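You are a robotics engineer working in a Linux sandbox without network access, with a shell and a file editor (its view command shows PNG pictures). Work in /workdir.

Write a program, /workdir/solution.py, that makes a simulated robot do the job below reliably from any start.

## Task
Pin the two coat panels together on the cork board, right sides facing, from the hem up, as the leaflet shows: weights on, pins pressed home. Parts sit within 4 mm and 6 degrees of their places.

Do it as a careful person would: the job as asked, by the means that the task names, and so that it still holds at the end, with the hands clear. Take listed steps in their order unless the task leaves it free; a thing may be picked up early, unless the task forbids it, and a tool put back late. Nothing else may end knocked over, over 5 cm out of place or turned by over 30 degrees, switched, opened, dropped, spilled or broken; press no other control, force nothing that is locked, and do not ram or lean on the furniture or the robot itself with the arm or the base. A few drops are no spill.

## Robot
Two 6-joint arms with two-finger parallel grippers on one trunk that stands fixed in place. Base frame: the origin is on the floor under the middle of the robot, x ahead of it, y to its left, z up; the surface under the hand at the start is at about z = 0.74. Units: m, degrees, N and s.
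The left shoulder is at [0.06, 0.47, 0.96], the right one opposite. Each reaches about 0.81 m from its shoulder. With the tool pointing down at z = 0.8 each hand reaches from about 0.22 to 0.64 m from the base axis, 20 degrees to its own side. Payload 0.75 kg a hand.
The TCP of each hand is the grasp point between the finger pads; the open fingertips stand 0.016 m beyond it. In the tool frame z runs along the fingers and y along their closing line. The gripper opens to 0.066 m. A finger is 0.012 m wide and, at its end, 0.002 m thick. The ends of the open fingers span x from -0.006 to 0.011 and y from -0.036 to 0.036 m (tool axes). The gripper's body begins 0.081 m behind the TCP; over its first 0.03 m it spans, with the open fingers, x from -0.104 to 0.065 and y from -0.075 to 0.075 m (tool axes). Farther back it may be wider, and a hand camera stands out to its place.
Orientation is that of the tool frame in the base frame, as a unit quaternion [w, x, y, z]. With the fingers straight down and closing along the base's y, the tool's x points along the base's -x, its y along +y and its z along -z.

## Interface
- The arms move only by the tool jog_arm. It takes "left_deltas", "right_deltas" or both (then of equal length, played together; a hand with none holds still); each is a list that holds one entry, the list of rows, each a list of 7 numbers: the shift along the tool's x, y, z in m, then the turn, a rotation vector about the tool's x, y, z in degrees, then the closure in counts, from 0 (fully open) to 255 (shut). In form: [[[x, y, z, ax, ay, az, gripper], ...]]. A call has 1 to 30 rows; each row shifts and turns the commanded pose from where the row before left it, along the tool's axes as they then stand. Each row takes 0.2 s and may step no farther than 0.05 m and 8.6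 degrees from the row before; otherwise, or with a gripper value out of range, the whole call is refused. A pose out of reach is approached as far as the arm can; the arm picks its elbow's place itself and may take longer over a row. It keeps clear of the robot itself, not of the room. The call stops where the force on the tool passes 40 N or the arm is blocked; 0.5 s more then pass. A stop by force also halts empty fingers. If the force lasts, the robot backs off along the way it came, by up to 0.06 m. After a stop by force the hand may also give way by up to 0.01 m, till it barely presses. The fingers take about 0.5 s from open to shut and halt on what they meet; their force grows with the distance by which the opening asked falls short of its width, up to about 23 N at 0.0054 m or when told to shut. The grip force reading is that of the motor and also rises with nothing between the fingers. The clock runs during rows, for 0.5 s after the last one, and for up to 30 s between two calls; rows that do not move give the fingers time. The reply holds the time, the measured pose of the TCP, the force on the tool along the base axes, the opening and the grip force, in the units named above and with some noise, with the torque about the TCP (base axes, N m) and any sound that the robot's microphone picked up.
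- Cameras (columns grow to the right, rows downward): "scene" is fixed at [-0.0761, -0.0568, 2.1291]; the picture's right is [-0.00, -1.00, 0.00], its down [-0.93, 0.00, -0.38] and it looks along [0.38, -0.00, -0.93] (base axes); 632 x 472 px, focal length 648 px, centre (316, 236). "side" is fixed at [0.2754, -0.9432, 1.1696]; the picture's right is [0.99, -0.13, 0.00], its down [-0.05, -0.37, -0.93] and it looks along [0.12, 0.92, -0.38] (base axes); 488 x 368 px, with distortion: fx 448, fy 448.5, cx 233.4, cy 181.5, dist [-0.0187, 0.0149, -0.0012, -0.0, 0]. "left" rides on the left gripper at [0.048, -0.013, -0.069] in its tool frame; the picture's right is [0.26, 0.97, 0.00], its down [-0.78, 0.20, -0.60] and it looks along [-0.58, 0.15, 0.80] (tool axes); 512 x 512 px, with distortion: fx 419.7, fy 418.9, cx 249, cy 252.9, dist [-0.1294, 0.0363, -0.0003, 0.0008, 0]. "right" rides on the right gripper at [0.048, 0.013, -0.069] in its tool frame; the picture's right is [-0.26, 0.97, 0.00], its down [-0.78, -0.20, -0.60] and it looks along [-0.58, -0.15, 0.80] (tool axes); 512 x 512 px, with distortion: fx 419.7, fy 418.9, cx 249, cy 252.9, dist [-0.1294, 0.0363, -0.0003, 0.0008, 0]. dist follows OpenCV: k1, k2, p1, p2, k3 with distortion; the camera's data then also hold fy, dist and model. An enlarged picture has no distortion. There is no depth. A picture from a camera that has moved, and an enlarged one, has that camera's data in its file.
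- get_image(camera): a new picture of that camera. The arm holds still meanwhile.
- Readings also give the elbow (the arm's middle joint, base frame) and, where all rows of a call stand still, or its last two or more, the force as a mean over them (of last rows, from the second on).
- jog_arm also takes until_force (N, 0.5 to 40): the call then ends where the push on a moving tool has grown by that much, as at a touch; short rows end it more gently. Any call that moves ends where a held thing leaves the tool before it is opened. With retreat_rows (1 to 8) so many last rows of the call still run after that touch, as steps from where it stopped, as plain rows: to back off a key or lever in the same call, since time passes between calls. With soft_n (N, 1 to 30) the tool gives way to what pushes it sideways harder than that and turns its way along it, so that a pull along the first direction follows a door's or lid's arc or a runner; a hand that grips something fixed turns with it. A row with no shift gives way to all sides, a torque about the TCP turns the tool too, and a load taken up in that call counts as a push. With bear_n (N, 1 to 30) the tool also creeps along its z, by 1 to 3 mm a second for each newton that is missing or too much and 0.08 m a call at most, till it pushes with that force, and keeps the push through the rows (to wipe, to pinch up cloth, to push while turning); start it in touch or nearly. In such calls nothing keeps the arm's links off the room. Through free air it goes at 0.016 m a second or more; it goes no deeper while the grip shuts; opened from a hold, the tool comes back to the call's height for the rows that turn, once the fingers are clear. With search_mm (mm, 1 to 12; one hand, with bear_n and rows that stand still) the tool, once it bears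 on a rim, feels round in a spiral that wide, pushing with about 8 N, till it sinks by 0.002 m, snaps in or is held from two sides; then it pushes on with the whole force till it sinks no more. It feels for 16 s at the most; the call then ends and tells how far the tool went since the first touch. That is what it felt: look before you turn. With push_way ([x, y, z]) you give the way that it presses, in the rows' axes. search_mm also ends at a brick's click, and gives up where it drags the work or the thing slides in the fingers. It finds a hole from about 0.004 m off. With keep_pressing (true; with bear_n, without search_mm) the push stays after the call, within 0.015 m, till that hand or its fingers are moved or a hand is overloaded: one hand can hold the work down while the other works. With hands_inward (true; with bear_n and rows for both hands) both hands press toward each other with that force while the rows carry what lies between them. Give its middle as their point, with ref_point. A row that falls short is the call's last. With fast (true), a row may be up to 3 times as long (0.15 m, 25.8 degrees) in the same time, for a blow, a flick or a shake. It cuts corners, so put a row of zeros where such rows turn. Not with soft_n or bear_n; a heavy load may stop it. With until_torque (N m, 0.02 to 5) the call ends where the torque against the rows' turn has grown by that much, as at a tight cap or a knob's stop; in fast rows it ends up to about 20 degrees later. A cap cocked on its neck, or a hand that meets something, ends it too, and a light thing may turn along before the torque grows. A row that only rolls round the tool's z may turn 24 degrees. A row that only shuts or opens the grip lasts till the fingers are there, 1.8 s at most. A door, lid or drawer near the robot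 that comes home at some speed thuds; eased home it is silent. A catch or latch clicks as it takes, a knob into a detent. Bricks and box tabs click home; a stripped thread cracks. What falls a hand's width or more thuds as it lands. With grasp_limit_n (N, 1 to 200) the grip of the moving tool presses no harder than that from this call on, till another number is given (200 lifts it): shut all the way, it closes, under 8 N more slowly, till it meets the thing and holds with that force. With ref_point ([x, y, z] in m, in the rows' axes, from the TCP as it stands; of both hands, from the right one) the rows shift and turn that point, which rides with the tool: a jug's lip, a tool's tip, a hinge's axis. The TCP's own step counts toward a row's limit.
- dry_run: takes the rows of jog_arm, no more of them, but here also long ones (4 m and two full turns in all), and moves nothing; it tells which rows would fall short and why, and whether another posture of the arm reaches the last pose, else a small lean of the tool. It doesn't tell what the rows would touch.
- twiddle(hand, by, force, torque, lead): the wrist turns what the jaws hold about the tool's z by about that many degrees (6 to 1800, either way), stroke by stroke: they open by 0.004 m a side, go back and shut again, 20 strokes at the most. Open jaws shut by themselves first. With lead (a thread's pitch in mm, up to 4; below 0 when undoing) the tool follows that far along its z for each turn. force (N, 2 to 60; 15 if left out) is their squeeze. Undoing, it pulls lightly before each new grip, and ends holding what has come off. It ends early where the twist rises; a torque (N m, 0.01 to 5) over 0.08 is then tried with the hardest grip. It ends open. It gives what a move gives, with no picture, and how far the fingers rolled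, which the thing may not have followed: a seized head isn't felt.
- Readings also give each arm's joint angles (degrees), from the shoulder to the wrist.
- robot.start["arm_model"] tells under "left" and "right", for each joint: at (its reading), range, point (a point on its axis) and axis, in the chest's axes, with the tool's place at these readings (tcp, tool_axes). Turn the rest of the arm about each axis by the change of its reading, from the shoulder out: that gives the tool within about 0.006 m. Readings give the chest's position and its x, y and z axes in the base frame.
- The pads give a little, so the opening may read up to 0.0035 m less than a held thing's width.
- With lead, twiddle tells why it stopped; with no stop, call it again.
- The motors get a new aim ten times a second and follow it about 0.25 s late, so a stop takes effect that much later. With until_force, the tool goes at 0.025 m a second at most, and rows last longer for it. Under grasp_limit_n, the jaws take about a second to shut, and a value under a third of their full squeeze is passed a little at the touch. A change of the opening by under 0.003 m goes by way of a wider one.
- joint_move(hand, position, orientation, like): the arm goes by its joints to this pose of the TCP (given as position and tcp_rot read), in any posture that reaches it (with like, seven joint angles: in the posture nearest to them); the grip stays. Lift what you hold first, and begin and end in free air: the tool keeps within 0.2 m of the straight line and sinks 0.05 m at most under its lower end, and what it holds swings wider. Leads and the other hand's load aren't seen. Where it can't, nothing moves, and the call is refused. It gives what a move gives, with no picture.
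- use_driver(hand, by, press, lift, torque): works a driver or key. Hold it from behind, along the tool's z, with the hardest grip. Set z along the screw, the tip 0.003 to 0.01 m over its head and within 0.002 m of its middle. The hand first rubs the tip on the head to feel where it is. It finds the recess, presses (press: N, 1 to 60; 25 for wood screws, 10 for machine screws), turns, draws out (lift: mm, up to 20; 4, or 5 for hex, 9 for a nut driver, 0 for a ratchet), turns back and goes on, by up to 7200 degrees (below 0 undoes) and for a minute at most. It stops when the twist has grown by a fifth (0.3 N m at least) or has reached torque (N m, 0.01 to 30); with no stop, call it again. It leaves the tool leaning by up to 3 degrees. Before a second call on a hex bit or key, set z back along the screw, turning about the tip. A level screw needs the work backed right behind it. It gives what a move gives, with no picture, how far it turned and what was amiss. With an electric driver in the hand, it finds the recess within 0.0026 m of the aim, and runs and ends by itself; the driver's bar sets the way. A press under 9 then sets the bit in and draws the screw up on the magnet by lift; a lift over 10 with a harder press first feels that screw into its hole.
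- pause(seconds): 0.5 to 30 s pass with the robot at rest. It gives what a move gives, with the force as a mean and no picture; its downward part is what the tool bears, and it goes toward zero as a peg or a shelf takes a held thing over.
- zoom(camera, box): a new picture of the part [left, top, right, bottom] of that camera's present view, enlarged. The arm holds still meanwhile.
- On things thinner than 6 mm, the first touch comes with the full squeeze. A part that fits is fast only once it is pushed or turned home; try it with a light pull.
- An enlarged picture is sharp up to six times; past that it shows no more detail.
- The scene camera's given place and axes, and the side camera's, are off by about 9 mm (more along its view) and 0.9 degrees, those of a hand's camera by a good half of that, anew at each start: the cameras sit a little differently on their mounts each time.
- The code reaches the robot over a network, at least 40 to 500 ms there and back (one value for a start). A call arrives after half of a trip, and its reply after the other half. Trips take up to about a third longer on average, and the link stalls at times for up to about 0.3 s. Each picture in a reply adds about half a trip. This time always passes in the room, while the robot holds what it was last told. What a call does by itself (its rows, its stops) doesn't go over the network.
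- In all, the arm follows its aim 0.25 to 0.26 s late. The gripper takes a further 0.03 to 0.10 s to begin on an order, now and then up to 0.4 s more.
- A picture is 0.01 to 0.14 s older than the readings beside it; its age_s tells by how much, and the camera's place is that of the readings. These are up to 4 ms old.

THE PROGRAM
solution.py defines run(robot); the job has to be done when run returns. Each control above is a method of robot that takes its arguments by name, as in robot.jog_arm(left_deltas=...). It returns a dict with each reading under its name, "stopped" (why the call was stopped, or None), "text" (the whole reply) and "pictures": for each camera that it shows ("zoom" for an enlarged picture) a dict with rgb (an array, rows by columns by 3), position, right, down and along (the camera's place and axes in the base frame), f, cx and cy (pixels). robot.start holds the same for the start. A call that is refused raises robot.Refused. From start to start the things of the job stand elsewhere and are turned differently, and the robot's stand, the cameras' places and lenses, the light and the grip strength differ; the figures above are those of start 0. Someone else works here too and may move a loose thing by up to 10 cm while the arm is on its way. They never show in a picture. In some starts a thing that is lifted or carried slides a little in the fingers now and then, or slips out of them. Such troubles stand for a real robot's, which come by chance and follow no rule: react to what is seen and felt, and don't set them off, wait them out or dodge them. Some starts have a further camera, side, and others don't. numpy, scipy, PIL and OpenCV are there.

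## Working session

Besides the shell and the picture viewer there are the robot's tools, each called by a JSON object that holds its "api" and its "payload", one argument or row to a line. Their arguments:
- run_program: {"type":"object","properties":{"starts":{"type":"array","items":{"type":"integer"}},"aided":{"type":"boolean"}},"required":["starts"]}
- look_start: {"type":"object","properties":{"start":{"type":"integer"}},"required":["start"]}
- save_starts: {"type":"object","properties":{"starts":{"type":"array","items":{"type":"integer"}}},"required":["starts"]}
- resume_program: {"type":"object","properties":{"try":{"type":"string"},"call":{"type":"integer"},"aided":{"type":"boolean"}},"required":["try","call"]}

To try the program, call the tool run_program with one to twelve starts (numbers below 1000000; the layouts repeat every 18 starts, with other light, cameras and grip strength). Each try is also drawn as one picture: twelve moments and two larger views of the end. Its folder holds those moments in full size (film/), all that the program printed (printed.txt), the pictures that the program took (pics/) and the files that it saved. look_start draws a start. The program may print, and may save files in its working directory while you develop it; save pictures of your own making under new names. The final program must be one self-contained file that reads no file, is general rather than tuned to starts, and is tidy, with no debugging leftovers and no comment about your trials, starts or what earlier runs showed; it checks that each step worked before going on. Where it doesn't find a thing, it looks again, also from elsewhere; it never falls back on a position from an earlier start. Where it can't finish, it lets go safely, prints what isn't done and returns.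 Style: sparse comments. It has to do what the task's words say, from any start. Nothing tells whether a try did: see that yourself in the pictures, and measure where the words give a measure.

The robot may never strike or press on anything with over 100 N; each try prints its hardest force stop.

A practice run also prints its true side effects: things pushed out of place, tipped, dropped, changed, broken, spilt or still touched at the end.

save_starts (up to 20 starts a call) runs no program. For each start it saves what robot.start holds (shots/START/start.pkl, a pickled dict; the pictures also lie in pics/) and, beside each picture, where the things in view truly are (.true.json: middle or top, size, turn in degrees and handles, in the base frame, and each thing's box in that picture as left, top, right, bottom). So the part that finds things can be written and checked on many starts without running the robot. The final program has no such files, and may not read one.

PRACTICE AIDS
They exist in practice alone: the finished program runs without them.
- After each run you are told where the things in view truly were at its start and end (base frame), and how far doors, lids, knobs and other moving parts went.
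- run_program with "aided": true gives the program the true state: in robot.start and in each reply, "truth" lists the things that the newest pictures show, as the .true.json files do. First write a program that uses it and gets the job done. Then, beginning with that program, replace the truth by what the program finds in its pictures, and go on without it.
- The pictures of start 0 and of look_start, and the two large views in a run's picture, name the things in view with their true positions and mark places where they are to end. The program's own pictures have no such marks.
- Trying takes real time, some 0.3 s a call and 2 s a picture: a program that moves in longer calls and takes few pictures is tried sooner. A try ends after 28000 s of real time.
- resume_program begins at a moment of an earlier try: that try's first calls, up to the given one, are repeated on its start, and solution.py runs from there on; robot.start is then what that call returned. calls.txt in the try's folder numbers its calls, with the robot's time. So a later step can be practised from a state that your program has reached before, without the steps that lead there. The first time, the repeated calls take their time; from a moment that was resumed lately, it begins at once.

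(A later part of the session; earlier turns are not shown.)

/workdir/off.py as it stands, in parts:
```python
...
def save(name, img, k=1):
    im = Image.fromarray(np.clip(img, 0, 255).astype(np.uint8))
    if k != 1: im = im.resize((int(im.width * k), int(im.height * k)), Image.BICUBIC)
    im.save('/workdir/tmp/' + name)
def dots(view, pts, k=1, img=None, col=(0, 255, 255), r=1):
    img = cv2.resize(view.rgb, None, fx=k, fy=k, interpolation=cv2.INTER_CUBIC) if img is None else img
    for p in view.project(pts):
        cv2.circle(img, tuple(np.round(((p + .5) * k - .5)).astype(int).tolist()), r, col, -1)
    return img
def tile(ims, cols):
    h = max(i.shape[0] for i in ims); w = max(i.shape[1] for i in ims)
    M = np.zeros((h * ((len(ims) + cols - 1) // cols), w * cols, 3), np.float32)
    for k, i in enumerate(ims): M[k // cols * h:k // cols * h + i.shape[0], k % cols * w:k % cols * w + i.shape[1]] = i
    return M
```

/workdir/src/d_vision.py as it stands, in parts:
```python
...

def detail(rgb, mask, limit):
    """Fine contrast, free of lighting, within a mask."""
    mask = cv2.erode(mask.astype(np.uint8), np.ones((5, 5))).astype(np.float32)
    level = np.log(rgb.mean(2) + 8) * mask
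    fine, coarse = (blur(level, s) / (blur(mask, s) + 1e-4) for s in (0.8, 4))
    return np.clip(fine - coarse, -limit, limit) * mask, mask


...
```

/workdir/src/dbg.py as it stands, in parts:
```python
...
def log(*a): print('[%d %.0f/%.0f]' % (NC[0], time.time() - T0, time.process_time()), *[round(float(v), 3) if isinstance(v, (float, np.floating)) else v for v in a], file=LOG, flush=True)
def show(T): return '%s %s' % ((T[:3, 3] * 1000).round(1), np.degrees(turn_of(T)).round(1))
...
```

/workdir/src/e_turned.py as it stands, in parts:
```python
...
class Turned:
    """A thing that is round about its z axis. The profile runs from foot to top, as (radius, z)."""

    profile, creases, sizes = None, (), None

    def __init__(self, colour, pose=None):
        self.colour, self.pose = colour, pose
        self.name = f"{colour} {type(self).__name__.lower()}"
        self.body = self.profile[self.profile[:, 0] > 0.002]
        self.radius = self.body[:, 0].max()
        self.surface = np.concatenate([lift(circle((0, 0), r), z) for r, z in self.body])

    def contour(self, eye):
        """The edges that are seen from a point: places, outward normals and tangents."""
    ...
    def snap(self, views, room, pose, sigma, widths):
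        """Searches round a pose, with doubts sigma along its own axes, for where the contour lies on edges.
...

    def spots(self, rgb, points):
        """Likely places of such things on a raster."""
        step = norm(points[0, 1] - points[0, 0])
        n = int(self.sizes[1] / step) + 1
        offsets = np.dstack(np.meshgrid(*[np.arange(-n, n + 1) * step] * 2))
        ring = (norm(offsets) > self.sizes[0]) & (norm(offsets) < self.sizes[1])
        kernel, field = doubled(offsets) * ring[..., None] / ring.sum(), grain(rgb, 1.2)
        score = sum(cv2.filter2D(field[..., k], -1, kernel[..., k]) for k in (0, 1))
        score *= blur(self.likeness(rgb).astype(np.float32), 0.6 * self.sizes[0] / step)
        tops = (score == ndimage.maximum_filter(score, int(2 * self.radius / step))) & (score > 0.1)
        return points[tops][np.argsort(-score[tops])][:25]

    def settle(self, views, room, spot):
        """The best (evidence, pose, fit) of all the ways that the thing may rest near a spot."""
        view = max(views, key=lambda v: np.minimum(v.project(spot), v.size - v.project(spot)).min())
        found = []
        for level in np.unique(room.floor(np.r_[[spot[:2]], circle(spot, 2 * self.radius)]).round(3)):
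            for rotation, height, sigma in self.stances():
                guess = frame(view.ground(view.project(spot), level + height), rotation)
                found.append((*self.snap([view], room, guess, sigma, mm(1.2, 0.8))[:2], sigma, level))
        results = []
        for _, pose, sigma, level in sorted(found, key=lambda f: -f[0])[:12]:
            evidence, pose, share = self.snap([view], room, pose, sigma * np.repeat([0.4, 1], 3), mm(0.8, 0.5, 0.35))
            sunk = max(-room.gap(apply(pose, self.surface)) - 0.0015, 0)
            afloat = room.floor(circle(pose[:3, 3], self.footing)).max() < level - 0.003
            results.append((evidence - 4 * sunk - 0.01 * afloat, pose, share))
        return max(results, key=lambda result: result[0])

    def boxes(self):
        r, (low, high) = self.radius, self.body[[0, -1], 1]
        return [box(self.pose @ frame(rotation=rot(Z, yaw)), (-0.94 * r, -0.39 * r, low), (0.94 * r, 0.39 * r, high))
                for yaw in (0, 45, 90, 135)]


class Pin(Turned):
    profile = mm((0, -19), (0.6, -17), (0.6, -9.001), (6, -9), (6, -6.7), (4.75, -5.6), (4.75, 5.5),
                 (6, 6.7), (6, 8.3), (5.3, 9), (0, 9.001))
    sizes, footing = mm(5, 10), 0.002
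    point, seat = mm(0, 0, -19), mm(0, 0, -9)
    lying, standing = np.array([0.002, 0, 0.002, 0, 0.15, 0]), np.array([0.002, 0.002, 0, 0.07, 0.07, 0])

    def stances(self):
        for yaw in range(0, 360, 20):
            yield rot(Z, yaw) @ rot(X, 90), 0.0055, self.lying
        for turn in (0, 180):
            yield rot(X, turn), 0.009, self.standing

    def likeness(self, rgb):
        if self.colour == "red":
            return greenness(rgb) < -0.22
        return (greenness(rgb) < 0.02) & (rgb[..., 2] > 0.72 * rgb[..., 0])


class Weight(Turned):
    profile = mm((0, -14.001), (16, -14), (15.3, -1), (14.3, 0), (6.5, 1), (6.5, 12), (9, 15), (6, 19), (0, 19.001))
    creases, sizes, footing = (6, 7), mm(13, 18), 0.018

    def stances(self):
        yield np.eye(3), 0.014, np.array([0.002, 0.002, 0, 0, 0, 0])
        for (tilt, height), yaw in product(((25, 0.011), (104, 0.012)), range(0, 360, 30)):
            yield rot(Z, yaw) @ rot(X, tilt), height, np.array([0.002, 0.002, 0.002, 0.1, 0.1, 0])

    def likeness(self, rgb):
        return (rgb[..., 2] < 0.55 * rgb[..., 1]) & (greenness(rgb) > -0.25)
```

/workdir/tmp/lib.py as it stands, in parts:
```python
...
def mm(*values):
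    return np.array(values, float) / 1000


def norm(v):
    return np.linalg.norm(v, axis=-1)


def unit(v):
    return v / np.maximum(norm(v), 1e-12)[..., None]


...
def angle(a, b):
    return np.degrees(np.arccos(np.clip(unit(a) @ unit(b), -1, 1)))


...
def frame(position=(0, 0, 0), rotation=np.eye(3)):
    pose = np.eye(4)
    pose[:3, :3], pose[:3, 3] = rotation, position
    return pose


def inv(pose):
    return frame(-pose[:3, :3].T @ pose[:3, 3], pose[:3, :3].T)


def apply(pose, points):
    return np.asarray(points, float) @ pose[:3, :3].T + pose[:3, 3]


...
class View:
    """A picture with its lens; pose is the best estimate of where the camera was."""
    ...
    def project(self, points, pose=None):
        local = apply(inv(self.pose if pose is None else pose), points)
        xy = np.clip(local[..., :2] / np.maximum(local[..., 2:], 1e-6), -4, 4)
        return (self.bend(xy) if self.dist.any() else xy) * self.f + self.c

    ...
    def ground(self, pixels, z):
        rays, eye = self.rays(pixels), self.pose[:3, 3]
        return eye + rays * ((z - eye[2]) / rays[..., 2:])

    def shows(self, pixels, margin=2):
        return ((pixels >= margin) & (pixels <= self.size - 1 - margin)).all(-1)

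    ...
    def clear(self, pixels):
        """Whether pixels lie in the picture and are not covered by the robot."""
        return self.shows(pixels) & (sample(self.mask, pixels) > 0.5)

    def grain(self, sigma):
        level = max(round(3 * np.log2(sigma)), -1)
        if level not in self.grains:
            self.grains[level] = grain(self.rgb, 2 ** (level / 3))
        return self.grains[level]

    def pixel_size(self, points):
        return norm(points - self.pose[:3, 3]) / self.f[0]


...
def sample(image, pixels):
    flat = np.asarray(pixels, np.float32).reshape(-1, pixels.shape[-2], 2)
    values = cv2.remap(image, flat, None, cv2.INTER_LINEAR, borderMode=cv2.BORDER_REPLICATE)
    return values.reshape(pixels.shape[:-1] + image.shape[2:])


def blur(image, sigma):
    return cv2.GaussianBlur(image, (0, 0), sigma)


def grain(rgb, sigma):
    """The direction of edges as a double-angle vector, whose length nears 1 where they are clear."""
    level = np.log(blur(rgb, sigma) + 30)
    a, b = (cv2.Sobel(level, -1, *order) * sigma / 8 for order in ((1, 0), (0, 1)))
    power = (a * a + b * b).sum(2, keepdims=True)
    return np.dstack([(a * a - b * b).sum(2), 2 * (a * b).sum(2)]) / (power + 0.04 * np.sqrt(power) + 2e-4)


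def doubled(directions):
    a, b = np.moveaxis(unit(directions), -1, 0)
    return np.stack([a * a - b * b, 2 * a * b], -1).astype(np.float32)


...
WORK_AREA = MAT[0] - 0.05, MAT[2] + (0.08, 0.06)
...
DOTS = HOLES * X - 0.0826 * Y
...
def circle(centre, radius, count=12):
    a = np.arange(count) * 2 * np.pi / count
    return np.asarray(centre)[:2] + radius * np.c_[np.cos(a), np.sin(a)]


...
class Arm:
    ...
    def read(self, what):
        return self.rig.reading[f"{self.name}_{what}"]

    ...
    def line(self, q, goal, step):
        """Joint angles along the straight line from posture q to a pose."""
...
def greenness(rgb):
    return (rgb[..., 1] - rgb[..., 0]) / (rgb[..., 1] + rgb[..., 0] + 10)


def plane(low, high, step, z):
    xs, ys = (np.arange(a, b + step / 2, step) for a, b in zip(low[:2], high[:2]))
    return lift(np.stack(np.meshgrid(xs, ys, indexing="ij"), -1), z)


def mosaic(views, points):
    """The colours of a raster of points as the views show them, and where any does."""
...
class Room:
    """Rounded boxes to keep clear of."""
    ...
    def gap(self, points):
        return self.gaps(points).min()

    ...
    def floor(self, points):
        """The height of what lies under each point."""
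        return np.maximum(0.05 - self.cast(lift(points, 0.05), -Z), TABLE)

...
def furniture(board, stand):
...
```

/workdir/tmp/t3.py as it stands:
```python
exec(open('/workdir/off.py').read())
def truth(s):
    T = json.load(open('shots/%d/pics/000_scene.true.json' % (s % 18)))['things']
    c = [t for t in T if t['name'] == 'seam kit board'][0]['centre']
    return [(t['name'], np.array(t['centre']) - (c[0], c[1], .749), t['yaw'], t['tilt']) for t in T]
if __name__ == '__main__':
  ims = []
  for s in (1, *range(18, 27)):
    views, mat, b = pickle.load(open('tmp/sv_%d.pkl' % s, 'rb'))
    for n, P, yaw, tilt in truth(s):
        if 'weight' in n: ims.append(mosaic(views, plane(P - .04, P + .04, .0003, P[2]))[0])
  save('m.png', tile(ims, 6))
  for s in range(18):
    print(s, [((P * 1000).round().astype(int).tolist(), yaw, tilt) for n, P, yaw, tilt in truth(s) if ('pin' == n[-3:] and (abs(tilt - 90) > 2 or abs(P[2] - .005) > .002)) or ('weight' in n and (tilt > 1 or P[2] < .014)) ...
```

View /workdir/tmp/m.png

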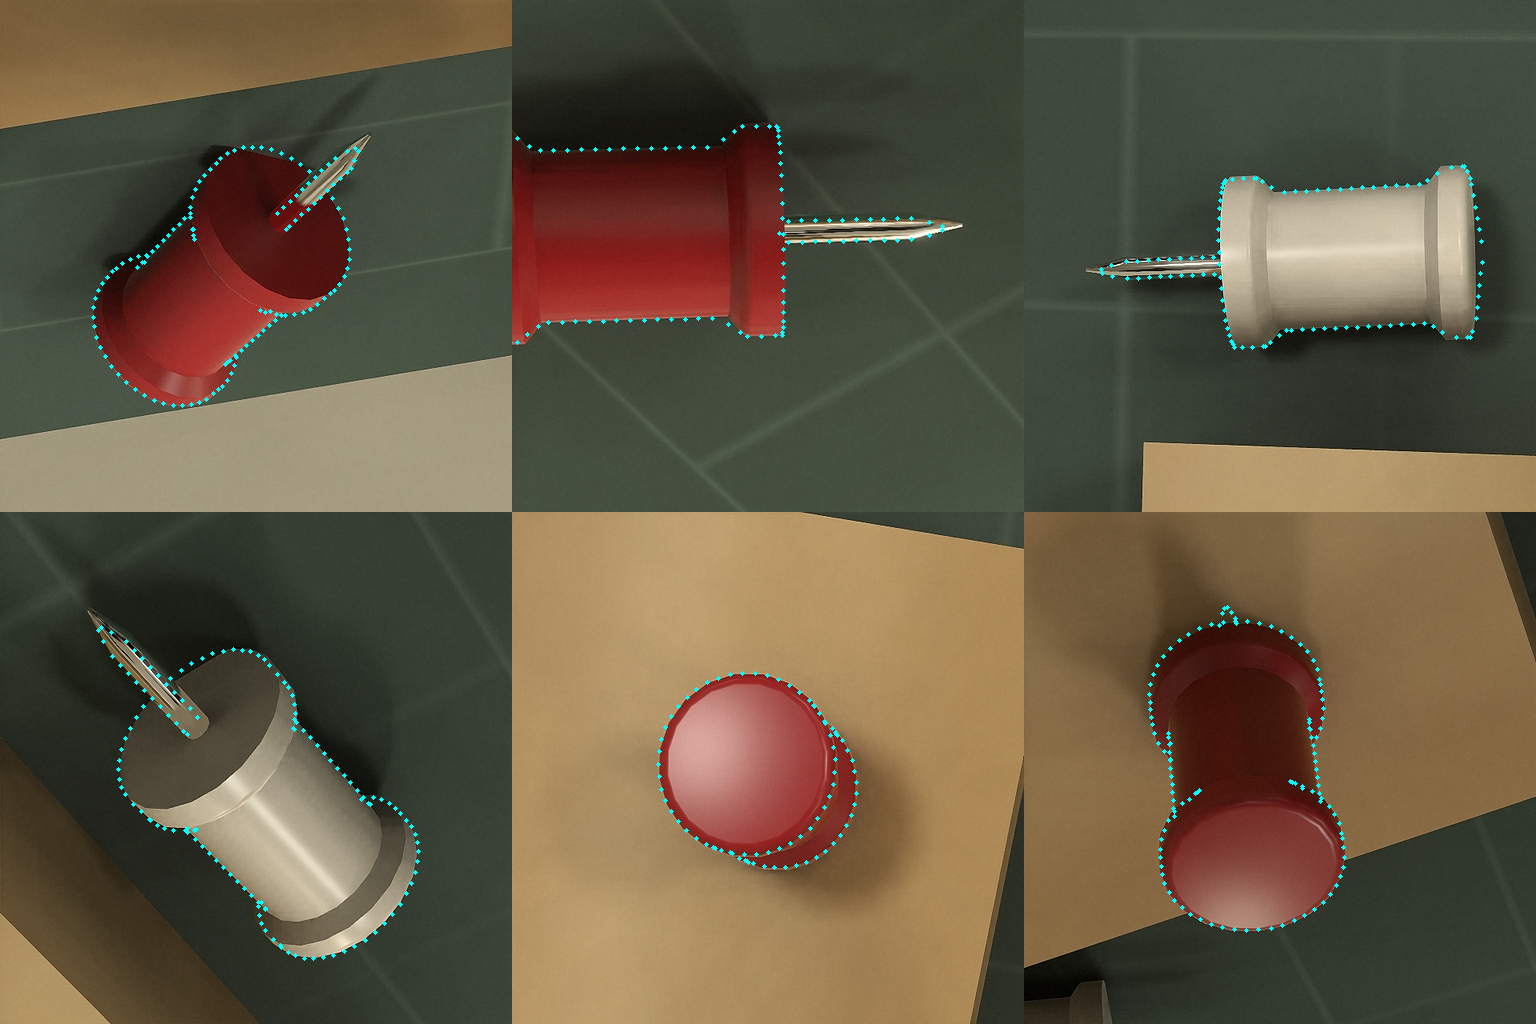

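```bash
cd /workdir && python3 - <<'EOF'
p='src/e_turned.py'; s=open(p).read()
def sub(a,b,new):
    global s
    i=s.index(a); j=s.index(b,i) if b else len(s); s=s[:i]+new+s[j:]
s=s.replace("    profile, creases, sizes = None, (), None\n","    profile, creases, footing = None, (), None\n")
sub('    def spots(','    def settle(','''    def spots(self, rgb, points):
        """Likely places of such things on a raster."""
        step = norm(points[0, 1] - points[0, 0])
        field, n, score = grain(rgb, 1.2), int(2 * self.radius / step) + 3, 0
        for rotation, _, _ in self.stances():
            rim, _, tangents = self.contour(rotation[2])
            stout = norm(rim[:, :2]) > 0.002
            rim, tangents = rim[stout] @ rotation[:2].T, tangents[stout] @ rotation[:2].T
            kernel = np.zeros((2 * n + 1, 2 * n + 1, 2), np.float32)
            np.add.at(kernel, tuple((rim / step + n).round().astype(int).T), doubled(tangents) / len(rim))
            score = np.maximum(score, sum(cv2.filter2D(field[..., k], -1, kernel[..., k]) for k in (0, 1)))
        score *= blur(self.likeness(rgb).astype(np.float32), 0.4 * self.radius / step) > 0.35
        tops = (score == ndimage.maximum_filter(score, int(3 * self.radius / step))) & (score > 0.2)
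        return points[tops][np.argsort(-score[tops])]

    def search(self, views, room, points, taken):
        """(evidence, pose) of all such things on a raster, best first, but for those at places taken."""
        spots = [spot for spot in self.spots(mosaic(views, points)[0], points) if room.floor([spot])[0] < 0.04]
        eye, found = views[0].pose[:3, 3], []
        spots = [spot for spot in spots if norm(np.cross(unit(spot - eye), taken - spot)).min() > self.radius]
        for evidence, pose, share in sorted((self.settle(views, room, spot) for spot in spots[:20]), key=lambda r: -r[0]):
            log('   seen', self.name, evidence * 1000, share, show(pose))  # DBG
            if share > 0.42 and all(norm((pose - other)[:3, 3]) > 1.5 * self.radius for _, other in found):
                found.append((evidence, pose))
        return found

''')
s=s.replace('''            results.append((evidence - 4 * sunk - 0.01 * afloat, pose, share))''','''            results.append((evidence - 4 * sunk - 0.01 * afloat - 0.008 * (pose[2, 2] < -0.7), pose, share))''')
sub('    profile = mm((0, -19)','    point, seat','''    profile = mm((0, -19), (0.6, -16.6), (0.6, -8.501), (5.95, -8.5), (5.95, -6.3), (4.8, -5), (4.8, 5.6),
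                 (5.95, 7), (5.95, 8.4), (5.2, 9), (0, 9.001))
    footing = 0.002
''')
sub('    profile = mm((0, -14.001)','\n    def stances','''    profile = mm((0, -14.001), (15.5, -14), (15.7, -1.8), (14, -0.5), (7, 1), (7, 12), (9, 15), (6, 19), (0, 19.001))
    creases, footing = (6, 7), 0.018
''')
s=s.replace('np.array([0.002, 0.002, 0.002, 0.1, 0.1, 0])','np.array([0.002, 0.002, 0.001, 0.1, 0.1, 0])')
open(p,'w').write(s)
EOF
cat > tmp/t4.py <<'EOF'
exec(open('/workdir/tmp/t3.py').read().split('if __name__')[0])
import time
L = []; log = lambda *a: L.append(a)
for s in [int(a) for a in sys.argv[1:]]:
    views, mat, b = pickle.load(open('tmp/sv_%d.pkl' % s, 'rb'))
    for v in views: v.grains = {}
    room = Room(furniture(b, frame((-.4, -.4, .2))))
    pts = plane(*WORK_AREA, .001, .008); T = truth(s); t0 = time.time()
    for kind in (Weight('brass'), Pin('red'), Pin('white')):
        out = []; L.clear()
        for e, pose in kind.search(views, room, pts, apply(b, DOTS)):
            c = apply(pose, mm(0, 0, -5 if isinstance(kind, Pin) else 2.5)); share = [l[3] for l in L if l[2] == e * 1000][0]
            n, P, yaw, tilt = min(T, key=lambda t: norm(t[1] - c))
            if norm(P - c) < .02 and ('pin' == n[-3:] or 'weight' in n): out.append('%.0f/%.2f e%.1f t%.0f' % (e * 1000, share, norm(P - c) * 1000, angle(pose[:3, 2], Z) - tilt))
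            else: out.append('(x %.0f/%.2f %s)' % (e * 1000, share, (c * 1000).round().astype(int).tolist()))
        print(s, kind.name, len(out), '%.0fs' % (time.time() - t0), '; '.join(out), '| next %.2f' % max([l[3] for l in L if l[3] <= .42], default=0))
EOF
export OMP_NUM_THREADS=1; (python3 tmp/t4.py 1 18 19 20 21 > tmp/o1 & python3 tmp/t4.py 22 23 24 25 26 > tmp/o2; wait); cat tmp/o1 tmp/o2
```

```text
1 brass weight 1 4s 95/0.75 e0.6 t0 | next 0.41
1 red pin 3 8s 31/0.67 e0.7 t2; 30/0.59 e0.7 t-0; 15/0.60 e0.5 t-0 | next 0.00
1 white pin 7 21s 46/0.78 e0.8 t-0; 45/0.77 e0.9 t0; 42/0.71 e0.5 t-0; 17/0.48 e3.5 t2; (x 12/0.55 [-170, 413, 14]); (x 4/0.54 [186, 150, -4]); (x 3/0.44 [187, 147, -4]) | next 0.39
18 brass weight 0 4s  | next 0.32
18 red pin 3 8s 32/0.64 e0.9 t-0; 32/0.65 e0.6 t-0; 25/0.65 e0.6 t2 | next 0.24
18 white pin 4 18s 47/0.80 e0.7 t0; 46/0.77 e0.7 t-0; 45/0.77 e1.0 t0; 44/0.77 e1.1 t0 | next 0.32
19 brass weight 1 4s 23/0.43 e10.8 t103 | next 0.19
19 red pin 3 8s 33/0.61 e0.7 t0; 30/0.69 e0.6 t1; 18/0.73 e1.3 t2 | next 0.37
19 white pin 10 20s 50/0.78 e0.8 t-0; 48/0.79 e0.8 t0; 47/0.81 e0.6 t-0; 42/0.70 e0.6 t-0; 29/0.73 e1.0 t1; 29/0.68 e1.3 t0; (x 20/0.51 [-170, 405, 4]); (x 7/0.43 [-114, 162, 5]); (x -22/0.48 [-170, 399, -5]); (x -26/0.67 [-170, 395, -4]) | next 0.32
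20 brass weight 1 4s 14/0.52 e6.4 t6 | next 0.41
20 red pin 6 10s 35/0.66 e0.6 t0; 30/0.60 e0.9 t-0; 27/0.57 e0.7 t0; 19/0.50 e12.5 t9; 13/0.45 e12.3 t3; -5/0.77 e8.9 t0 | next 0.34
20 white pin 6 20s 48/0.81 e0.6 t0; 48/0.80 e0.8 t-0; 47/0.79 e0.7 t0; 45/0.77 e0.8 t-0; 43/0.75 e1.0 t-0; 26/0.63 e11.1 t-0 | next 0.35
21 brass weight 0 5s  | next 0.21
21 red pin 2 9s 40/0.70 e1.1 t0; 36/0.67 e0.9 t-0 | next 0.39
21 white pin 6 20s 47/0.79 e0.8 t-0; 36/0.80 e4.7 t20; 33/0.78 e0.5 t1; 30/0.71 e0.9 t3; 29/0.72 e0.6 t2; (x 18/0.49 [-169, 405, 4]) | next 0.39
22 brass weight 0 4s  | next 0.40
22 red pin 2 8s 37/0.66 e0.6 t-0; 20/0.53 e0.8 t0 | next 0.36
22 white pin 3 21s 47/0.76 e0.5 t-0; 46/0.77 e0.5 t-0; (x 8/0.42 [-170, 415, 4]) | next 0.33
23 brass weight 0 4s  | next 0.32
23 red pin 2 7s 35/0.66 e1.1 t0; 29/0.70 e0.6 t1 | next 0.35
23 white pin 6 20s 48/0.80 e1.0 t0; 47/0.78 e0.6 t0; 47/0.78 e0.8 t0; 35/0.67 e0.8 t-0; 26/0.66 e2.0 t2; (x 15/0.46 [-169, 405, 4]) | next 0.36
24 brass weight 0 4s  | next 0.37
24 red pin 5 9s 27/0.72 e0.6 t3; 27/0.59 e0.5 t0; 24/0.58 e0.6 t-0; 17/0.48 e12.4 t5; 13/0.43 e12.5 t8 | next 0.00
24 white pin 6 20s 47/0.81 e0.5 t0; 45/0.77 e0.7 t0; 42/0.74 e0.8 t-0; 38/0.78 e2.0 t8; 32/0.78 e2.9 t10; (x 17/0.48 [-168, 405, 4]) | next 0.35
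25 brass weight 2 4s 103/0.79 e0.5 t0; 82/0.69 e0.7 t0 | next 0.00
25 red pin 3 7s 34/0.66 e0.5 t-0; 32/0.61 e0.9 t-0; 30/0.66 e0.5 t4 | next 0.00
25 white pin 6 19s 43/0.77 e0.8 t0; 42/0.71 e0.8 t0; 37/0.87 e15.7 t18; 35/0.66 e0.8 t0; 32/0.60 e0.5 t-0; 23/0.60 e1.3 t2 | next 0.41
26 brass weight 1 3s 93/0.73 e0.6 t0 | next 0.21
26 red pin 4 9s 36/0.67 e0.5 t-0; 35/0.67 e0.7 t-0; 29/0.64 e0.7 t-0; 14/0.45 e12.4 t6 | next 0.42
26 white pin 8 21s 47/0.76 e0.5 t-0; 44/0.78 e0.6 t0; 43/0.75 e0.6 t-0; 39/0.71 e1.5 t-0; (x 20/0.51 [-170, 404, 4]); 17/0.53 e19.5 t15; 10/0.43 e15.7 t11; (x -27/0.60 [-169, 385, -3]) | next 0.42
```

```bash
cd /workdir && python3 - <<'EOF'
p='src/e_turned.py'; s=open(p).read()
def sub(a,b,new):
    global s
    i=s.index(a); j=s.index(b,i) if b else len(s); s=s[:i]+new+s[j:]
sub('    def spots(','    def boxes(','''    def spots(self, rgb, points):
        """Places on a raster that have the thing's colour and edges all round them."""
        r = self.radius / norm(points[0, 1] - points[0, 0])
        strength, n, enclosed = norm(grain(rgb, 1.0)), int(2 * r), 1
        for way in circle((0, 0), r, 8):
            ray = np.zeros((2 * n + 1, 2 * n + 1), np.uint8)
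            cv2.line(ray, *(np.round(n + k * way).astype(int).tolist() for k in (0.6, 1.9)), 1)
            enclosed = np.minimum(enclosed, cv2.dilate(strength, ray))
        score = blur(enclosed * self.likeness(rgb), 0.6 * r)
        tops = (score == ndimage.maximum_filter(score, int(3 * r))) & (score > 0.15)
        return points[tops][np.argsort(-score[tops])]

    def coloured(self, views, pose):
        """The share of the thing's middle that shows its colour."""
        core = apply(pose, 0.6 * self.surface)
        seen = [self.likeness(sample(view.soft, view.project(core)))[view.clear(view.project(core))] for view in views]
        return np.concatenate(seen).sum() / max(len(np.concatenate(seen)), 1)

    def settle(self, views, room, spot):
        """The best (evidence, pose, fit) of all the ways that the thing may rest near a spot."""
        views = [view for view in views if view.shows(view.project(spot), -2 * self.radius / view.pixel_size(spot))]
        found, results = [], []
        for level in np.unique(room.floor(np.r_[[spot[:2]], circle(spot, 0.015)]).round(3)):
            for rotation, height, sigma in self.stances():
                guess = frame(views[0].ground(views[0].project(spot), level + height), rotation)
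                found.append((*self.snap(views, room, guess, sigma, mm(1.2, 0.8))[:2], sigma, level))
        for _, pose, sigma, level in sorted(found, key=lambda f: -f[0])[:12]:
            evidence, pose, share = self.snap(views, room, pose, sigma * 0.5, mm(0.8, 0.5, 0.35))
            sunk = max(-room.gap(apply(pose, self.surface)) - 0.0015, 0)
            afloat = room.floor(circle(pose[:3, 3], self.footing)).max() < level - 0.003
            results.append((evidence - 4 * sunk - 0.01 * afloat - 0.008 * (pose[2, 2] < -0.7), pose, share))
        return max(results, key=lambda result: result[0])

    def search(self, views, room, points, taken):
        """(evidence, pose) of all such things on a raster, best first, but for those at places taken."""
        eye, found = views[0].pose[:3, 3], []
        spots = [spot for spot in self.spots(mosaic(views, points)[0], points)
                 if room.floor([spot])[0] < 0.04 and norm(np.cross(unit(spot - eye), taken - spot)).min() > self.radius]
        for evidence, pose, share in sorted((self.settle(views, room, spot) for spot in spots[:20]), key=lambda r: -r[0]):
            log('   seen', self.name, evidence * 1000, share, self.coloured(views, pose), show(pose))  # DBG
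            if (share > 0.42 and evidence > 0.008 and self.coloured(views, pose) > 0.6
                    and all(norm((pose - other)[:3, 3]) > 1.5 * self.radius for _, other in found)):
                found.append((evidence, pose))
        return found

''')
s=s.replace('np.array([0.002, 0.002, 0, 0.07, 0.07, 0])','np.array([0.002, 0.002, 0, 0.03, 0.03, 0])')
s=s.replace('np.array([0.002, 0.002, 0, 0, 0, 0])','np.array([0.003, 0.003, 0, 0, 0, 0])').replace('np.array([0.002, 0.002, 0.001, 0.1, 0.1, 0])','np.array([0.003, 0.003, 0.001, 0.07, 0.07, 0])')
open(p,'w').write(s)
s=open('tmp/t4.py').read()
s=s.replace("share = [l[3] for l in L if l[2] == e * 1000][0]","share, col = [l[3:5] for l in L if l[2] == e * 1000][0]").replace("%.0f/%.2f","%.0f/%.2f/%.1f").replace("e * 1000, share,","e * 1000, share, col,").replace("'| next %.2f' % max([l[3] for l in L if l[3] <= .42], default=0)","'| of', len(L)")
open('tmp/t4.py','w').write(s)
EOF
export OMP_NUM_THREADS=1; (python3 tmp/t4.py 1 18 19 20 21 > tmp/o1 & python3 tmp/t4.py 22 23 24 25 26 > tmp/o2; wait); cat tmp/o1 tmp/o2
```

```text
1 brass weight 2 5s 378/0.77/0.9 e0.5 t0; 83/0.69/1.0 e0.6 t0 | of 2
1 red pin 3 8s 62/0.67/1.0 e0.5 t1; 30/0.59/1.0 e0.8 t0; 9/0.50/0.7 e16.4 t-9 | of 3
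1 white pin 6 33s 54/0.67/1.0 e0.5 t0; 46/0.77/1.0 e0.8 t-0; 45/0.58/1.0 e0.3 t1; 45/0.76/1.0 e0.8 t-0; 42/0.69/1.0 e0.6 t-0; 41/0.57/0.9 e1.1 t-3 | of 20
18 brass weight 2 3s 96/0.75/1.0 e0.5 t0; 86/0.66/1.0 e2.7 t0 | of 2
18 red pin 3 7s 68/0.67/1.0 e0.6 t-0; 44/0.63/1.0 e0.9 t-0; 26/0.69/0.8 e0.6 t2 | of 3
18 white pin 6 22s 71/0.82/1.0 e0.6 t0; 47/0.80/1.0 e0.7 t0; 46/0.75/1.0 e1.0 t-0; 46/0.77/1.0 e0.7 t-0; 45/0.77/1.0 e1.0 t0; 44/0.77/1.0 e1.1 t0 | of 20
19 brass weight 2 3s 86/0.70/1.0 e0.5 t0; 85/0.70/1.0 e0.6 t0 | of 2
19 red pin 3 7s 33/0.62/1.0 e0.7 t-0; 30/0.71/1.0 e0.7 t0; 21/0.53/0.9 e10.0 t167 | of 3
19 white pin 6 23s 67/0.83/1.0 e0.7 t0; 63/0.80/1.0 e0.8 t-0; 62/0.74/1.0 e0.9 t1; 58/0.78/1.0 e0.7 t-0; 42/0.70/1.0 e0.6 t-0; 22/0.60/1.0 e1.4 t-2 | of 20
20 brass weight 2 3s 162/0.75/0.9 e0.5 t0; 81/0.68/0.8 e0.6 t0 | of 2
20 red pin 3 7s 37/0.63/1.0 e0.7 t0; 34/0.66/1.0 e0.6 t-0; 30/0.60/1.0 e0.9 t0 | of 5
20 white pin 6 21s 95/0.80/1.0 e0.6 t0; 48/0.80/1.0 e0.8 t-0; 48/0.81/1.0 e0.8 t0; 47/0.79/1.0 e0.7 t-0; 45/0.77/1.0 e0.8 t0; 43/0.75/1.0 e1.0 t-0 | of 20
21 brass weight 2 3s 98/0.73/1.0 e0.5 t0; 90/0.73/0.7 e0.5 t0 | of 2
21 red pin 3 8s 72/0.70/1.0 e0.6 t0; 72/0.69/1.0 e1.0 t-0; 36/0.67/1.0 e1.0 t0 | of 6
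21 white pin 6 23s 50/0.78/1.0 e0.6 t-0; 47/0.79/1.0 e0.7 t-0; 30/0.70/0.9 e0.6 t1; 30/0.72/1.0 e0.7 t1; 29/0.70/0.9 e0.2 t-2; 29/0.71/0.9 e0.5 t1 | of 20
22 brass weight 2 3s 195/0.76/0.9 e0.5 t0; 100/0.72/1.0 e0.5 t0 | of 2
22 red pin 3 8s 48/0.65/1.0 e1.1 t0; 36/0.66/1.0 e0.6 t-0; 19/0.52/0.9 e0.9 t-0 | of 3
22 white pin 6 24s 52/0.70/1.0 e0.7 t-0; 48/0.77/1.0 e0.9 t-0; 47/0.77/1.0 e0.5 t-0; 46/0.76/1.0 e0.6 t-0; 46/0.77/1.0 e0.6 t-0; 37/0.54/1.0 e0.6 t-0 | of 20
23 brass weight 2 4s 159/0.76/1.0 e0.5 t0; 96/0.65/0.9 e1.4 t0 | of 2
23 red pin 3 7s 37/0.67/1.0 e0.6 t-0; 36/0.66/1.0 e1.1 t-0; 29/0.70/1.0 e0.6 t2 | of 4
23 white pin 6 22s 114/0.80/1.0 e0.9 t-0; 69/0.80/1.0 e0.7 t0; 65/0.78/1.0 e0.6 t0; 47/0.79/1.0 e0.7 t-0; 47/0.73/1.0 e1.6 t0; 47/0.78/1.0 e0.8 t0 | of 20
24 brass weight 2 4s 161/0.74/0.9 e0.6 t0; 151/0.69/0.9 e0.6 t0 | of 2
24 red pin 3 9s 52/0.61/1.0 e0.5 t0; 27/0.72/1.0 e0.6 t2; 24/0.58/1.0 e0.6 t-0 | of 5
24 white pin 6 23s 90/0.78/1.0 e0.8 t0; 59/0.82/1.0 e0.5 t-0; 58/0.75/1.0 e0.8 t1; 43/0.75/1.0 e0.7 t0; 36/0.74/1.0 e0.7 t2; 28/0.74/1.0 e0.9 t1 | of 20
25 brass weight 1 3s 206/0.79/1.0 e0.5 t0 | of 2
25 red pin 3 7s 44/0.66/1.0 e0.5 t-0; 32/0.61/1.0 e0.8 t0; 18/0.49/0.8 e6.0 t1 | of 3
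25 white pin 7 24s 65/0.73/1.0 e0.8 t-0; 44/0.76/1.0 e0.7 t-0; 43/0.57/0.9 e1.1 t1; 42/0.77/1.0 e0.8 t-0; 42/0.63/1.0 e0.8 t-0; 35/0.63/1.0 e0.5 t-0; 21/0.59/0.9 e14.0 t2 | of 20
26 brass weight 2 3s 157/0.72/0.7 e0.5 t0; 96/0.75/0.9 e0.6 t0 | of 2
26 red pin 3 8s 70/0.66/1.0 e0.5 t0; 63/0.68/1.0 e0.7 t-0; 54/0.66/1.0 e0.7 t-0 | of 6
26 white pin 8 23s 92/0.73/1.0 e0.6 t0; 47/0.80/1.0 e0.5 t-0; 47/0.76/1.0 e0.5 t-0; 44/0.77/1.0 e0.6 t-0; 43/0.55/0.7 e17.0 t3; 39/0.71/1.0 e1.5 t0; 39/0.64/1.0 e0.6 t-0; (x 17/0.48/0.7 [-170, 405, 4]) | of 20
```

```bash
cd /workdir && python3 - <<'EOF'
p='src/e_turned.py'; s=open(p).read()
def sub(a,b,new):
    global s
    i=s.index(a); j=s.index(b,i) if b else len(s); s=s[:i]+new+s[j:]
sub('    def coloured(','    def boxes(','''    def shown(self, view, room, pose):
        """Whether a view bears out that the thing has this pose."""
        pixels = view.project(apply(pose, 0.6 * self.surface))
        coloured = self.likeness(sample(view.soft, pixels))[view.clear(pixels)]
        share = self.snap([view], room, pose, [0.0004] * 3 + [0] * 3, mm(0.5, 0.35))[2]
        log('   shown', self.name, share, coloured.sum() / max(len(coloured), 1), show(pose))  # DBG
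        return share > 0.42 and coloured.sum() > 0.65 * len(coloured)

    def settle(self, views, room, spot):
        """The best (evidence, pose) of all the ways that the thing may rest where the first view shows a spot."""
        found, results = [], []
        for level in np.unique(room.floor(np.r_[[spot[:2]], circle(spot, 0.015)]).round(3)):
            for rotation, height, sigma in self.stances():
                guess = frame(views[0].ground(views[0].project(spot), level + height), rotation)
                found.append((*self.snap(views, room, guess, sigma, mm(1.2, 0.8))[:2], sigma, level))
        for _, pose, sigma, level in sorted(found, key=lambda f: -f[0])[:12]:
            evidence, pose, _ = self.snap(views, room, pose, sigma * np.repeat([0.5, 1], 3), mm(0.8, 0.5, 0.35))
            sunk = max(-room.gap(apply(pose, self.surface)) - 0.0015, 0)
            afloat = np.mean(room.floor(circle(pose[:3, 3], 0.5 * self.radius)) < level - 0.003)
            results.append((evidence - 4 * sunk - 0.004 * afloat - 0.008 * (pose[2, 2] < -0.7), pose))
        return max(results, key=lambda result: result[0])

    def search(self, views, room, points, taken):
        """The poses of all such things on a raster, clearest first, but for those at places taken."""
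        eye, results, found = views[0].pose[:3, 3], [], []
        for spot in self.spots(mosaic(views, points)[0], points):
            free = norm(np.cross(unit(spot - eye), taken - spot)).min() > self.radius
            if free and len(results) < 16 and room.floor([spot])[0] < 0.04:
                view = excerpt(views, spot, 0.018 + self.radius)
                results.append((*self.settle([view], room, spot), view))
        for evidence, pose, view in sorted(results, key=lambda result: -result[0]):
            apart = all(norm((pose - other)[:3, 3]) > 1.5 * self.radius for other in found)
            if evidence > 0.012 and apart and self.shown(view, room, pose):
                log('   seen', evidence * 1000)  # DBG
                found.append(pose)
        return found

''')
s=s.replace("    profile, creases, footing = None, (), None\n","    profile, creases = None, ()\n").replace("    footing = 0.002\n","").replace("creases, footing = (6, 7), 0.018","creases = (6, 7)")
open(p,'w').write(s)
p='src/d_vision.py'; s=open(p).read()
s=s.replace('''def detail(rgb''','''def excerpt(views, spot, half, step=0.0004):
    """One small view of a spot, pieced together from enlarged pictures of the same camera."""
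    pose = views[0].pose
    local = apply(inv(pose), spot)
    rgb, seen = mosaic(views, apply(pose, plane(local - half, local + half, step, local[2]).transpose(1, 0, 2)))
    cx, cy = (half - local[:2]) / step + 0.5
    view = View(dict(zip(("right", "down", "along", "position"), pose[:3].T), rgb=rgb, f=local[2] / step, cx=cx, cy=cy))
    view.mask = seen.astype(np.float32)
    return view


def detail(rgb''')
open(p,'w').write(s)
s=open('tmp/t4.py').read()
s=s.replace("for e, pose in kind.search(views, room, pts, apply(b, DOTS)):","for k, pose in enumerate(kind.search(views, room, pts, apply(b, DOTS))):").replace("share, col = [l[3:5] for l in L if l[2] == e * 1000][0]","i = [i for i, l in enumerate(L) if 'seen' in l[0]][k]; e = L[i][1] / 1000; share, col = L[i - 1][2:4]")
open('tmp/t4.py','w').write(s)
EOF
export OMP_NUM_THREADS=1; (python3 tmp/t4.py 1 18 19 20 21 > tmp/o1 & python3 tmp/t4.py 22 23 24 25 26 > tmp/o2; wait); cat tmp/o1 tmp/o2 | sed -E 's/ e[01]\.[0-9] t-?[0-2](;| )/\1/g'
```

```text
1 brass weight 2 2s 97/0.76/0.9; 80/0.68/1.0 | of 4
1 red pin 2 4s 31/0.68/1.0; 29/0.59/1.0 | of 4
1 white pin 6 12s 46/0.77/1.0; 45/0.77/1.0; 43/0.71/1.0; 41/0.69/1.0; 22/0.58/0.9; 21/0.56/1.0 | of 12
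18 brass weight 2 2s 94/0.74/1.0; 74/0.66/1.0 | of 4
18 red pin 3 3s 33/0.66/1.0; 32/0.64/1.0; 25/0.66/0.8 e0.6 t3 | of 6
18 white pin 6 11s 47/0.81/1.0; 47/0.80/1.0; 45/0.78/1.0; 45/0.76/1.0; 45/0.77/1.0; 43/0.76/1.0 | of 12
19 brass weight 2 2s 82/0.68/1.0; 81/0.69/1.0 | of 4
19 red pin 3 3s 32/0.61/1.0; 29/0.71/1.0; 15/0.62/0.8 e0.7 t-5 | of 6
19 white pin 6 13s 49/0.77/1.0; 48/0.79/1.0; 46/0.81/1.0; 43/0.71/1.0; 29/0.74/1.0; 26/0.68/1.0 | of 12
20 brass weight 2 2s 91/0.74/0.9; 79/0.67/0.8 | of 4
20 red pin 3 5s 33/0.65/1.0; 29/0.61/1.0; 28/0.59/1.0 | of 6
20 white pin 6 13s 48/0.81/1.0; 48/0.82/1.0; 47/0.80/1.0; 47/0.79/1.0; 46/0.77/1.0; 43/0.77/1.0 | of 12
21 brass weight 2 2s 88/0.72/1.0; 87/0.72/0.7 | of 4
21 red pin 3 5s 39/0.69/1.0; 37/0.67/1.0; 35/0.66/1.0 | of 6
21 white pin 6 16s 49/0.78/1.0; 48/0.80/1.0; 30/0.73/0.9; 29/0.69/0.9; 28/0.69/1.0; 27/0.69/0.9 | of 12
22 brass weight 2 2s 98/0.77/0.9; 87/0.71/1.0 | of 4
22 red pin 3 3s 35/0.65/1.0; 35/0.65/1.0; 19/0.52/0.9 | of 6
22 white pin 6 11s 47/0.77/1.0; 46/0.76/1.0; 46/0.76/1.0; 46/0.77/1.0; 45/0.73/1.0; 19/0.51/1.0 | of 12
23 brass weight 2 2s 96/0.75/1.0; 73/0.65/0.9 | of 4
23 red pin 3 4s 36/0.67/1.0; 35/0.66/1.0; 29/0.71/1.0 | of 6
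23 white pin 6 11s 49/0.81/1.0; 49/0.80/1.0; 46/0.78/1.0; 46/0.77/1.0; 46/0.78/1.0; 29/0.71/1.0 | of 12
24 brass weight 2 2s 91/0.74/1.0; 83/0.69/0.9 | of 4
24 red pin 3 4s 29/0.62/1.0; 26/0.71/1.0 e0.7 t3; 24/0.57/1.0 | of 6
24 white pin 6 13s 48/0.82/1.0; 46/0.78/1.0; 43/0.76/1.0; 28/0.74/1.0; 28/0.73/1.0; 27/0.72/1.0 | of 12
25 brass weight 1 2s 102/0.78/1.0 | of 3
25 red pin 3 4s 33/0.65/1.0; 30/0.59/1.0; 13/0.48/0.8 e5.7 t2 | of 6
25 white pin 7 12s 44/0.78/1.0; 42/0.77/1.0; 42/0.71/1.0; 37/0.65/1.0; 34/0.66/1.0; 22/0.65/0.9 e14.3 t6; 21/0.57/0.8 | of 14
26 brass weight 2 2s 93/0.73/0.9; 88/0.70/0.8 | of 4
26 red pin 3 5s 34/0.67/1.0; 34/0.65/1.0; 32/0.63/1.0 | of 6
26 white pin 8 15s 47/0.81/1.0; 47/0.77/1.0; 45/0.79/1.0; 44/0.76/1.0; 38/0.70/1.0; 36/0.68/1.0; 20/0.54/0.7 e17.0 t2; (x 13/0.45/0.7 [-170, 405, 4]) | of 16
```

```bash
cd /workdir && cat > tmp/t5.py <<'EOF'
exec(open('/workdir/tmp/t3.py').read().split('if __name__')[0])
ims = []
for s, kind, P in ((1, Pin('red'), (-133, -333, 19)), (25, Pin('red'), (15, -312, 19)), (25, Pin('white'), (15, -312, 19)), (26, Pin('white'), (-50, -450, 0)), (25, Weight('b'), None)):
    views, mat, b = pickle.load(open('tmp/sv_%d.pkl' % s, 'rb'))
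    room = Room(furniture(b, frame((-.4, -.4, .2))))
    for P in [mm(*P)] if P else [t[1] for t in truth(s) if 'weight' in t[0]]:
        pts = plane(P - .06, P + .06, .001, .008); print(s, views[0].pose[:3, 3])
        v = excerpt(views, P, .05, .0002); img = dots(v, kind.spots(mosaic(views, pts)[0], pts), col=(255, 0, 255), r=3)
        for pose in kind.search(views, room, pts, apply(b, DOTS)):
            dots(v, apply(pose, kind.contour(apply(inv(pose), v.pose[:3, 3]))[0]), img=img)
        ims.append(img)
save('m.png', tile(ims, 3))
EOF
python3 tmp/t5.py
```

```text
1 [-0.27  0.15  1.17]
25 [0.22 0.11 1.1 ]
   shown red pin 0.476 0.81 [  -6.9 -307.1   24. ] [-1.9  0.6 -0. ]
   seen 13.454
25 [0.22 0.11 1.1 ]
   shown white pin 0.568 0.845 [  39.9 -313.    24. ] [-1.7  0.9 -0. ]
   seen 20.954
26 [-0.28 -0.27  1.05]
   shown white pin 0.703 1.0 [ -80.1 -435.6    5.5] [59.3 83.  83. ]
   seen 38.326
   shown white pin 0.685 1.0 [ -42.1 -462.7   -3.5] [ 86.3 -30.3 -30.3]
   seen 35.545
25 [0.22 0.11 1.1 ]
   shown b weight 0.713 0.56 [-45.9 412.2  14. ] [-0.  0.  0.]
25 [0.22 0.11 1.1 ]
   shown b weight 0.784 1.0 [119.1 353.2  14. ] [-0. -0. -0.]
   seen 102.015
```

View /workdir/tmp/m.png

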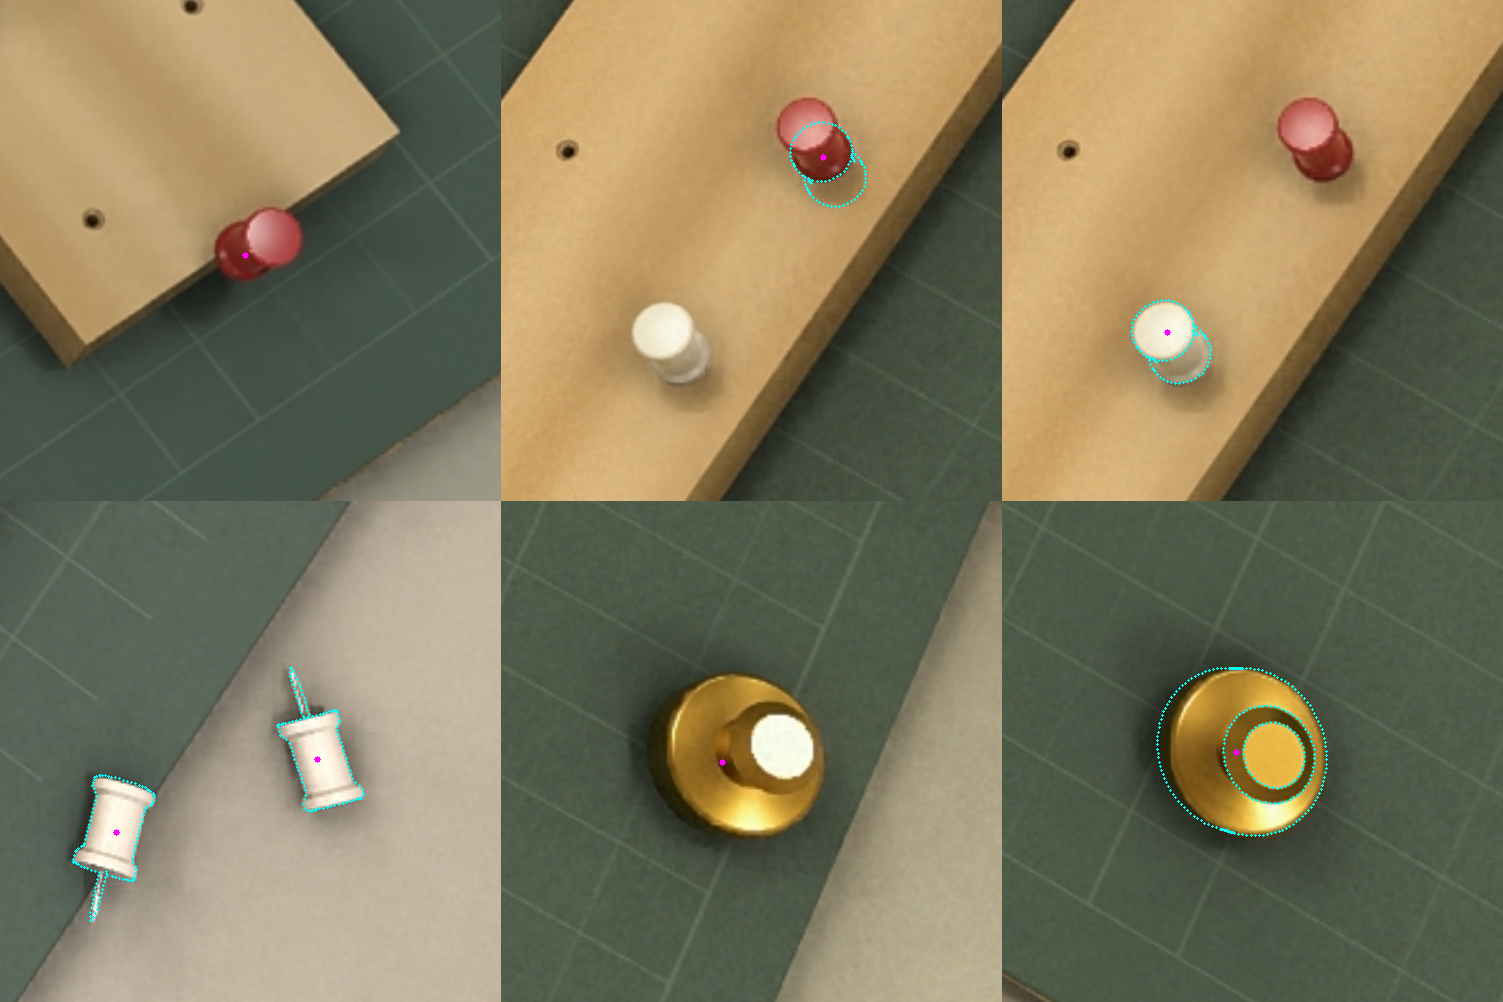

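```bash
cd /workdir && python3 - <<'EOF'
p='src/e_turned.py'; s=open(p).read()
s=s.replace('''        if self.colour == "red":
            return greenness(rgb) < -0.22
        return (greenness(rgb) < 0.02) & (rgb[..., 2] > 0.72 * rgb[..., 0])
''','''        r, g, b = np.moveaxis(rgb, -1, 0)
        red = (greenness(rgb) < -0.07) & (r - g > 2.5 * (g - b))
        return red if self.colour == "red" else ~red & (greenness(rgb) < 0.025) & (b > 0.68 * r)
''')
s=s.replace("np.array([0.002, 0, 0.002, 0, 0.15, 0]), np.array([0.002, 0.002, 0, 0.03, 0.03, 0])","np.array([0.003, 0, 0.003, 0, 0.12, 0]), np.array([0.003, 0.003, 0, 0.04, 0.04, 0])")
s=s.replace("coloured.sum() > 0.65","coloured.sum() > 0.55").replace("(rgb[..., 2] < 0.55 * rgb[..., 1]) & (greenness(rgb) > -0.25)","(rgb[..., 2] < 0.55 * rgb[..., 1]) & (greenness(rgb) > -0.25) | (rgb[..., 1] > 248)")
s=s.replace("> 1.5 * self.radius for other in found","> 1.8 * self.radius for other in found")
open(p,'w').write(s)
EOF
export OMP_NUM_THREADS=1; (python3 tmp/t4.py 1 18 19 20 21 > tmp/o1 & python3 tmp/t4.py 22 23 24 25 26 > tmp/o2; wait); cat tmp/o1 tmp/o2 | sed -E 's/[0-9]+\/0\.[678][0-9]\/(1\.0|0\.9) e[01]\.[0-9] t-?[0-3](;| )//g' | tr -s ' '
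```

```text
1 brass weight 2 2s | of 4
1 red pin 3 4s 29/0.59/1.0 e0.7 t-0; | of 6
1 white pin 6 14s 22/0.57/1.0 e0.4 t1 | of 12
18 brass weight 2 4s | of 5
18 red pin 3 6s | of 6
18 white pin 6 15s | of 12
19 brass weight 3 3s (x 36/0.53/1.0 [-49, 239, 15]) | of 7
19 red pin 3 5s | of 6
19 white pin 6 15s | of 12
20 brass weight 2 2s | of 4
20 red pin 3 5s 29/0.59/1.0 e0.8 t0; | of 6
20 white pin 6 15s | of 12
21 brass weight 2 3s | of 4
21 red pin 3 5s | of 6
21 white pin 6 16s | of 12
22 brass weight 2 2s | of 4
22 red pin 3 4s 18/0.50/0.9 e0.9 t0 | of 6
22 white pin 6 14s 19/0.49/1.0 e0.6 t-0 | of 12
23 brass weight 3 3s (x 30/0.49/1.0 [-48, 238, 15]) | of 6
23 red pin 3 5s | of 6
23 white pin 6 15s | of 12
24 brass weight 2 2s | of 4
24 red pin 3 4s 23/0.56/1.0 e0.5 t-0 | of 6
24 white pin 6 14s 28/0.76/1.0 e2.0 t5; | of 12
25 brass weight 2 2s | of 4
25 red pin 3 4s 13/0.48/0.8 e5.6 t3 | of 6
25 white pin 7 14s 24/0.81/1.0 e15.4 t15; 21/0.57/0.9 e1.2 t2 | of 14
26 brass weight 2 3s | of 4
26 red pin 3 5s | of 6
26 white pin 8 15s 21/0.53/0.7 e16.6 t3; (x 14/0.45/0.8 [-169, 405, 4]) | of 16
```

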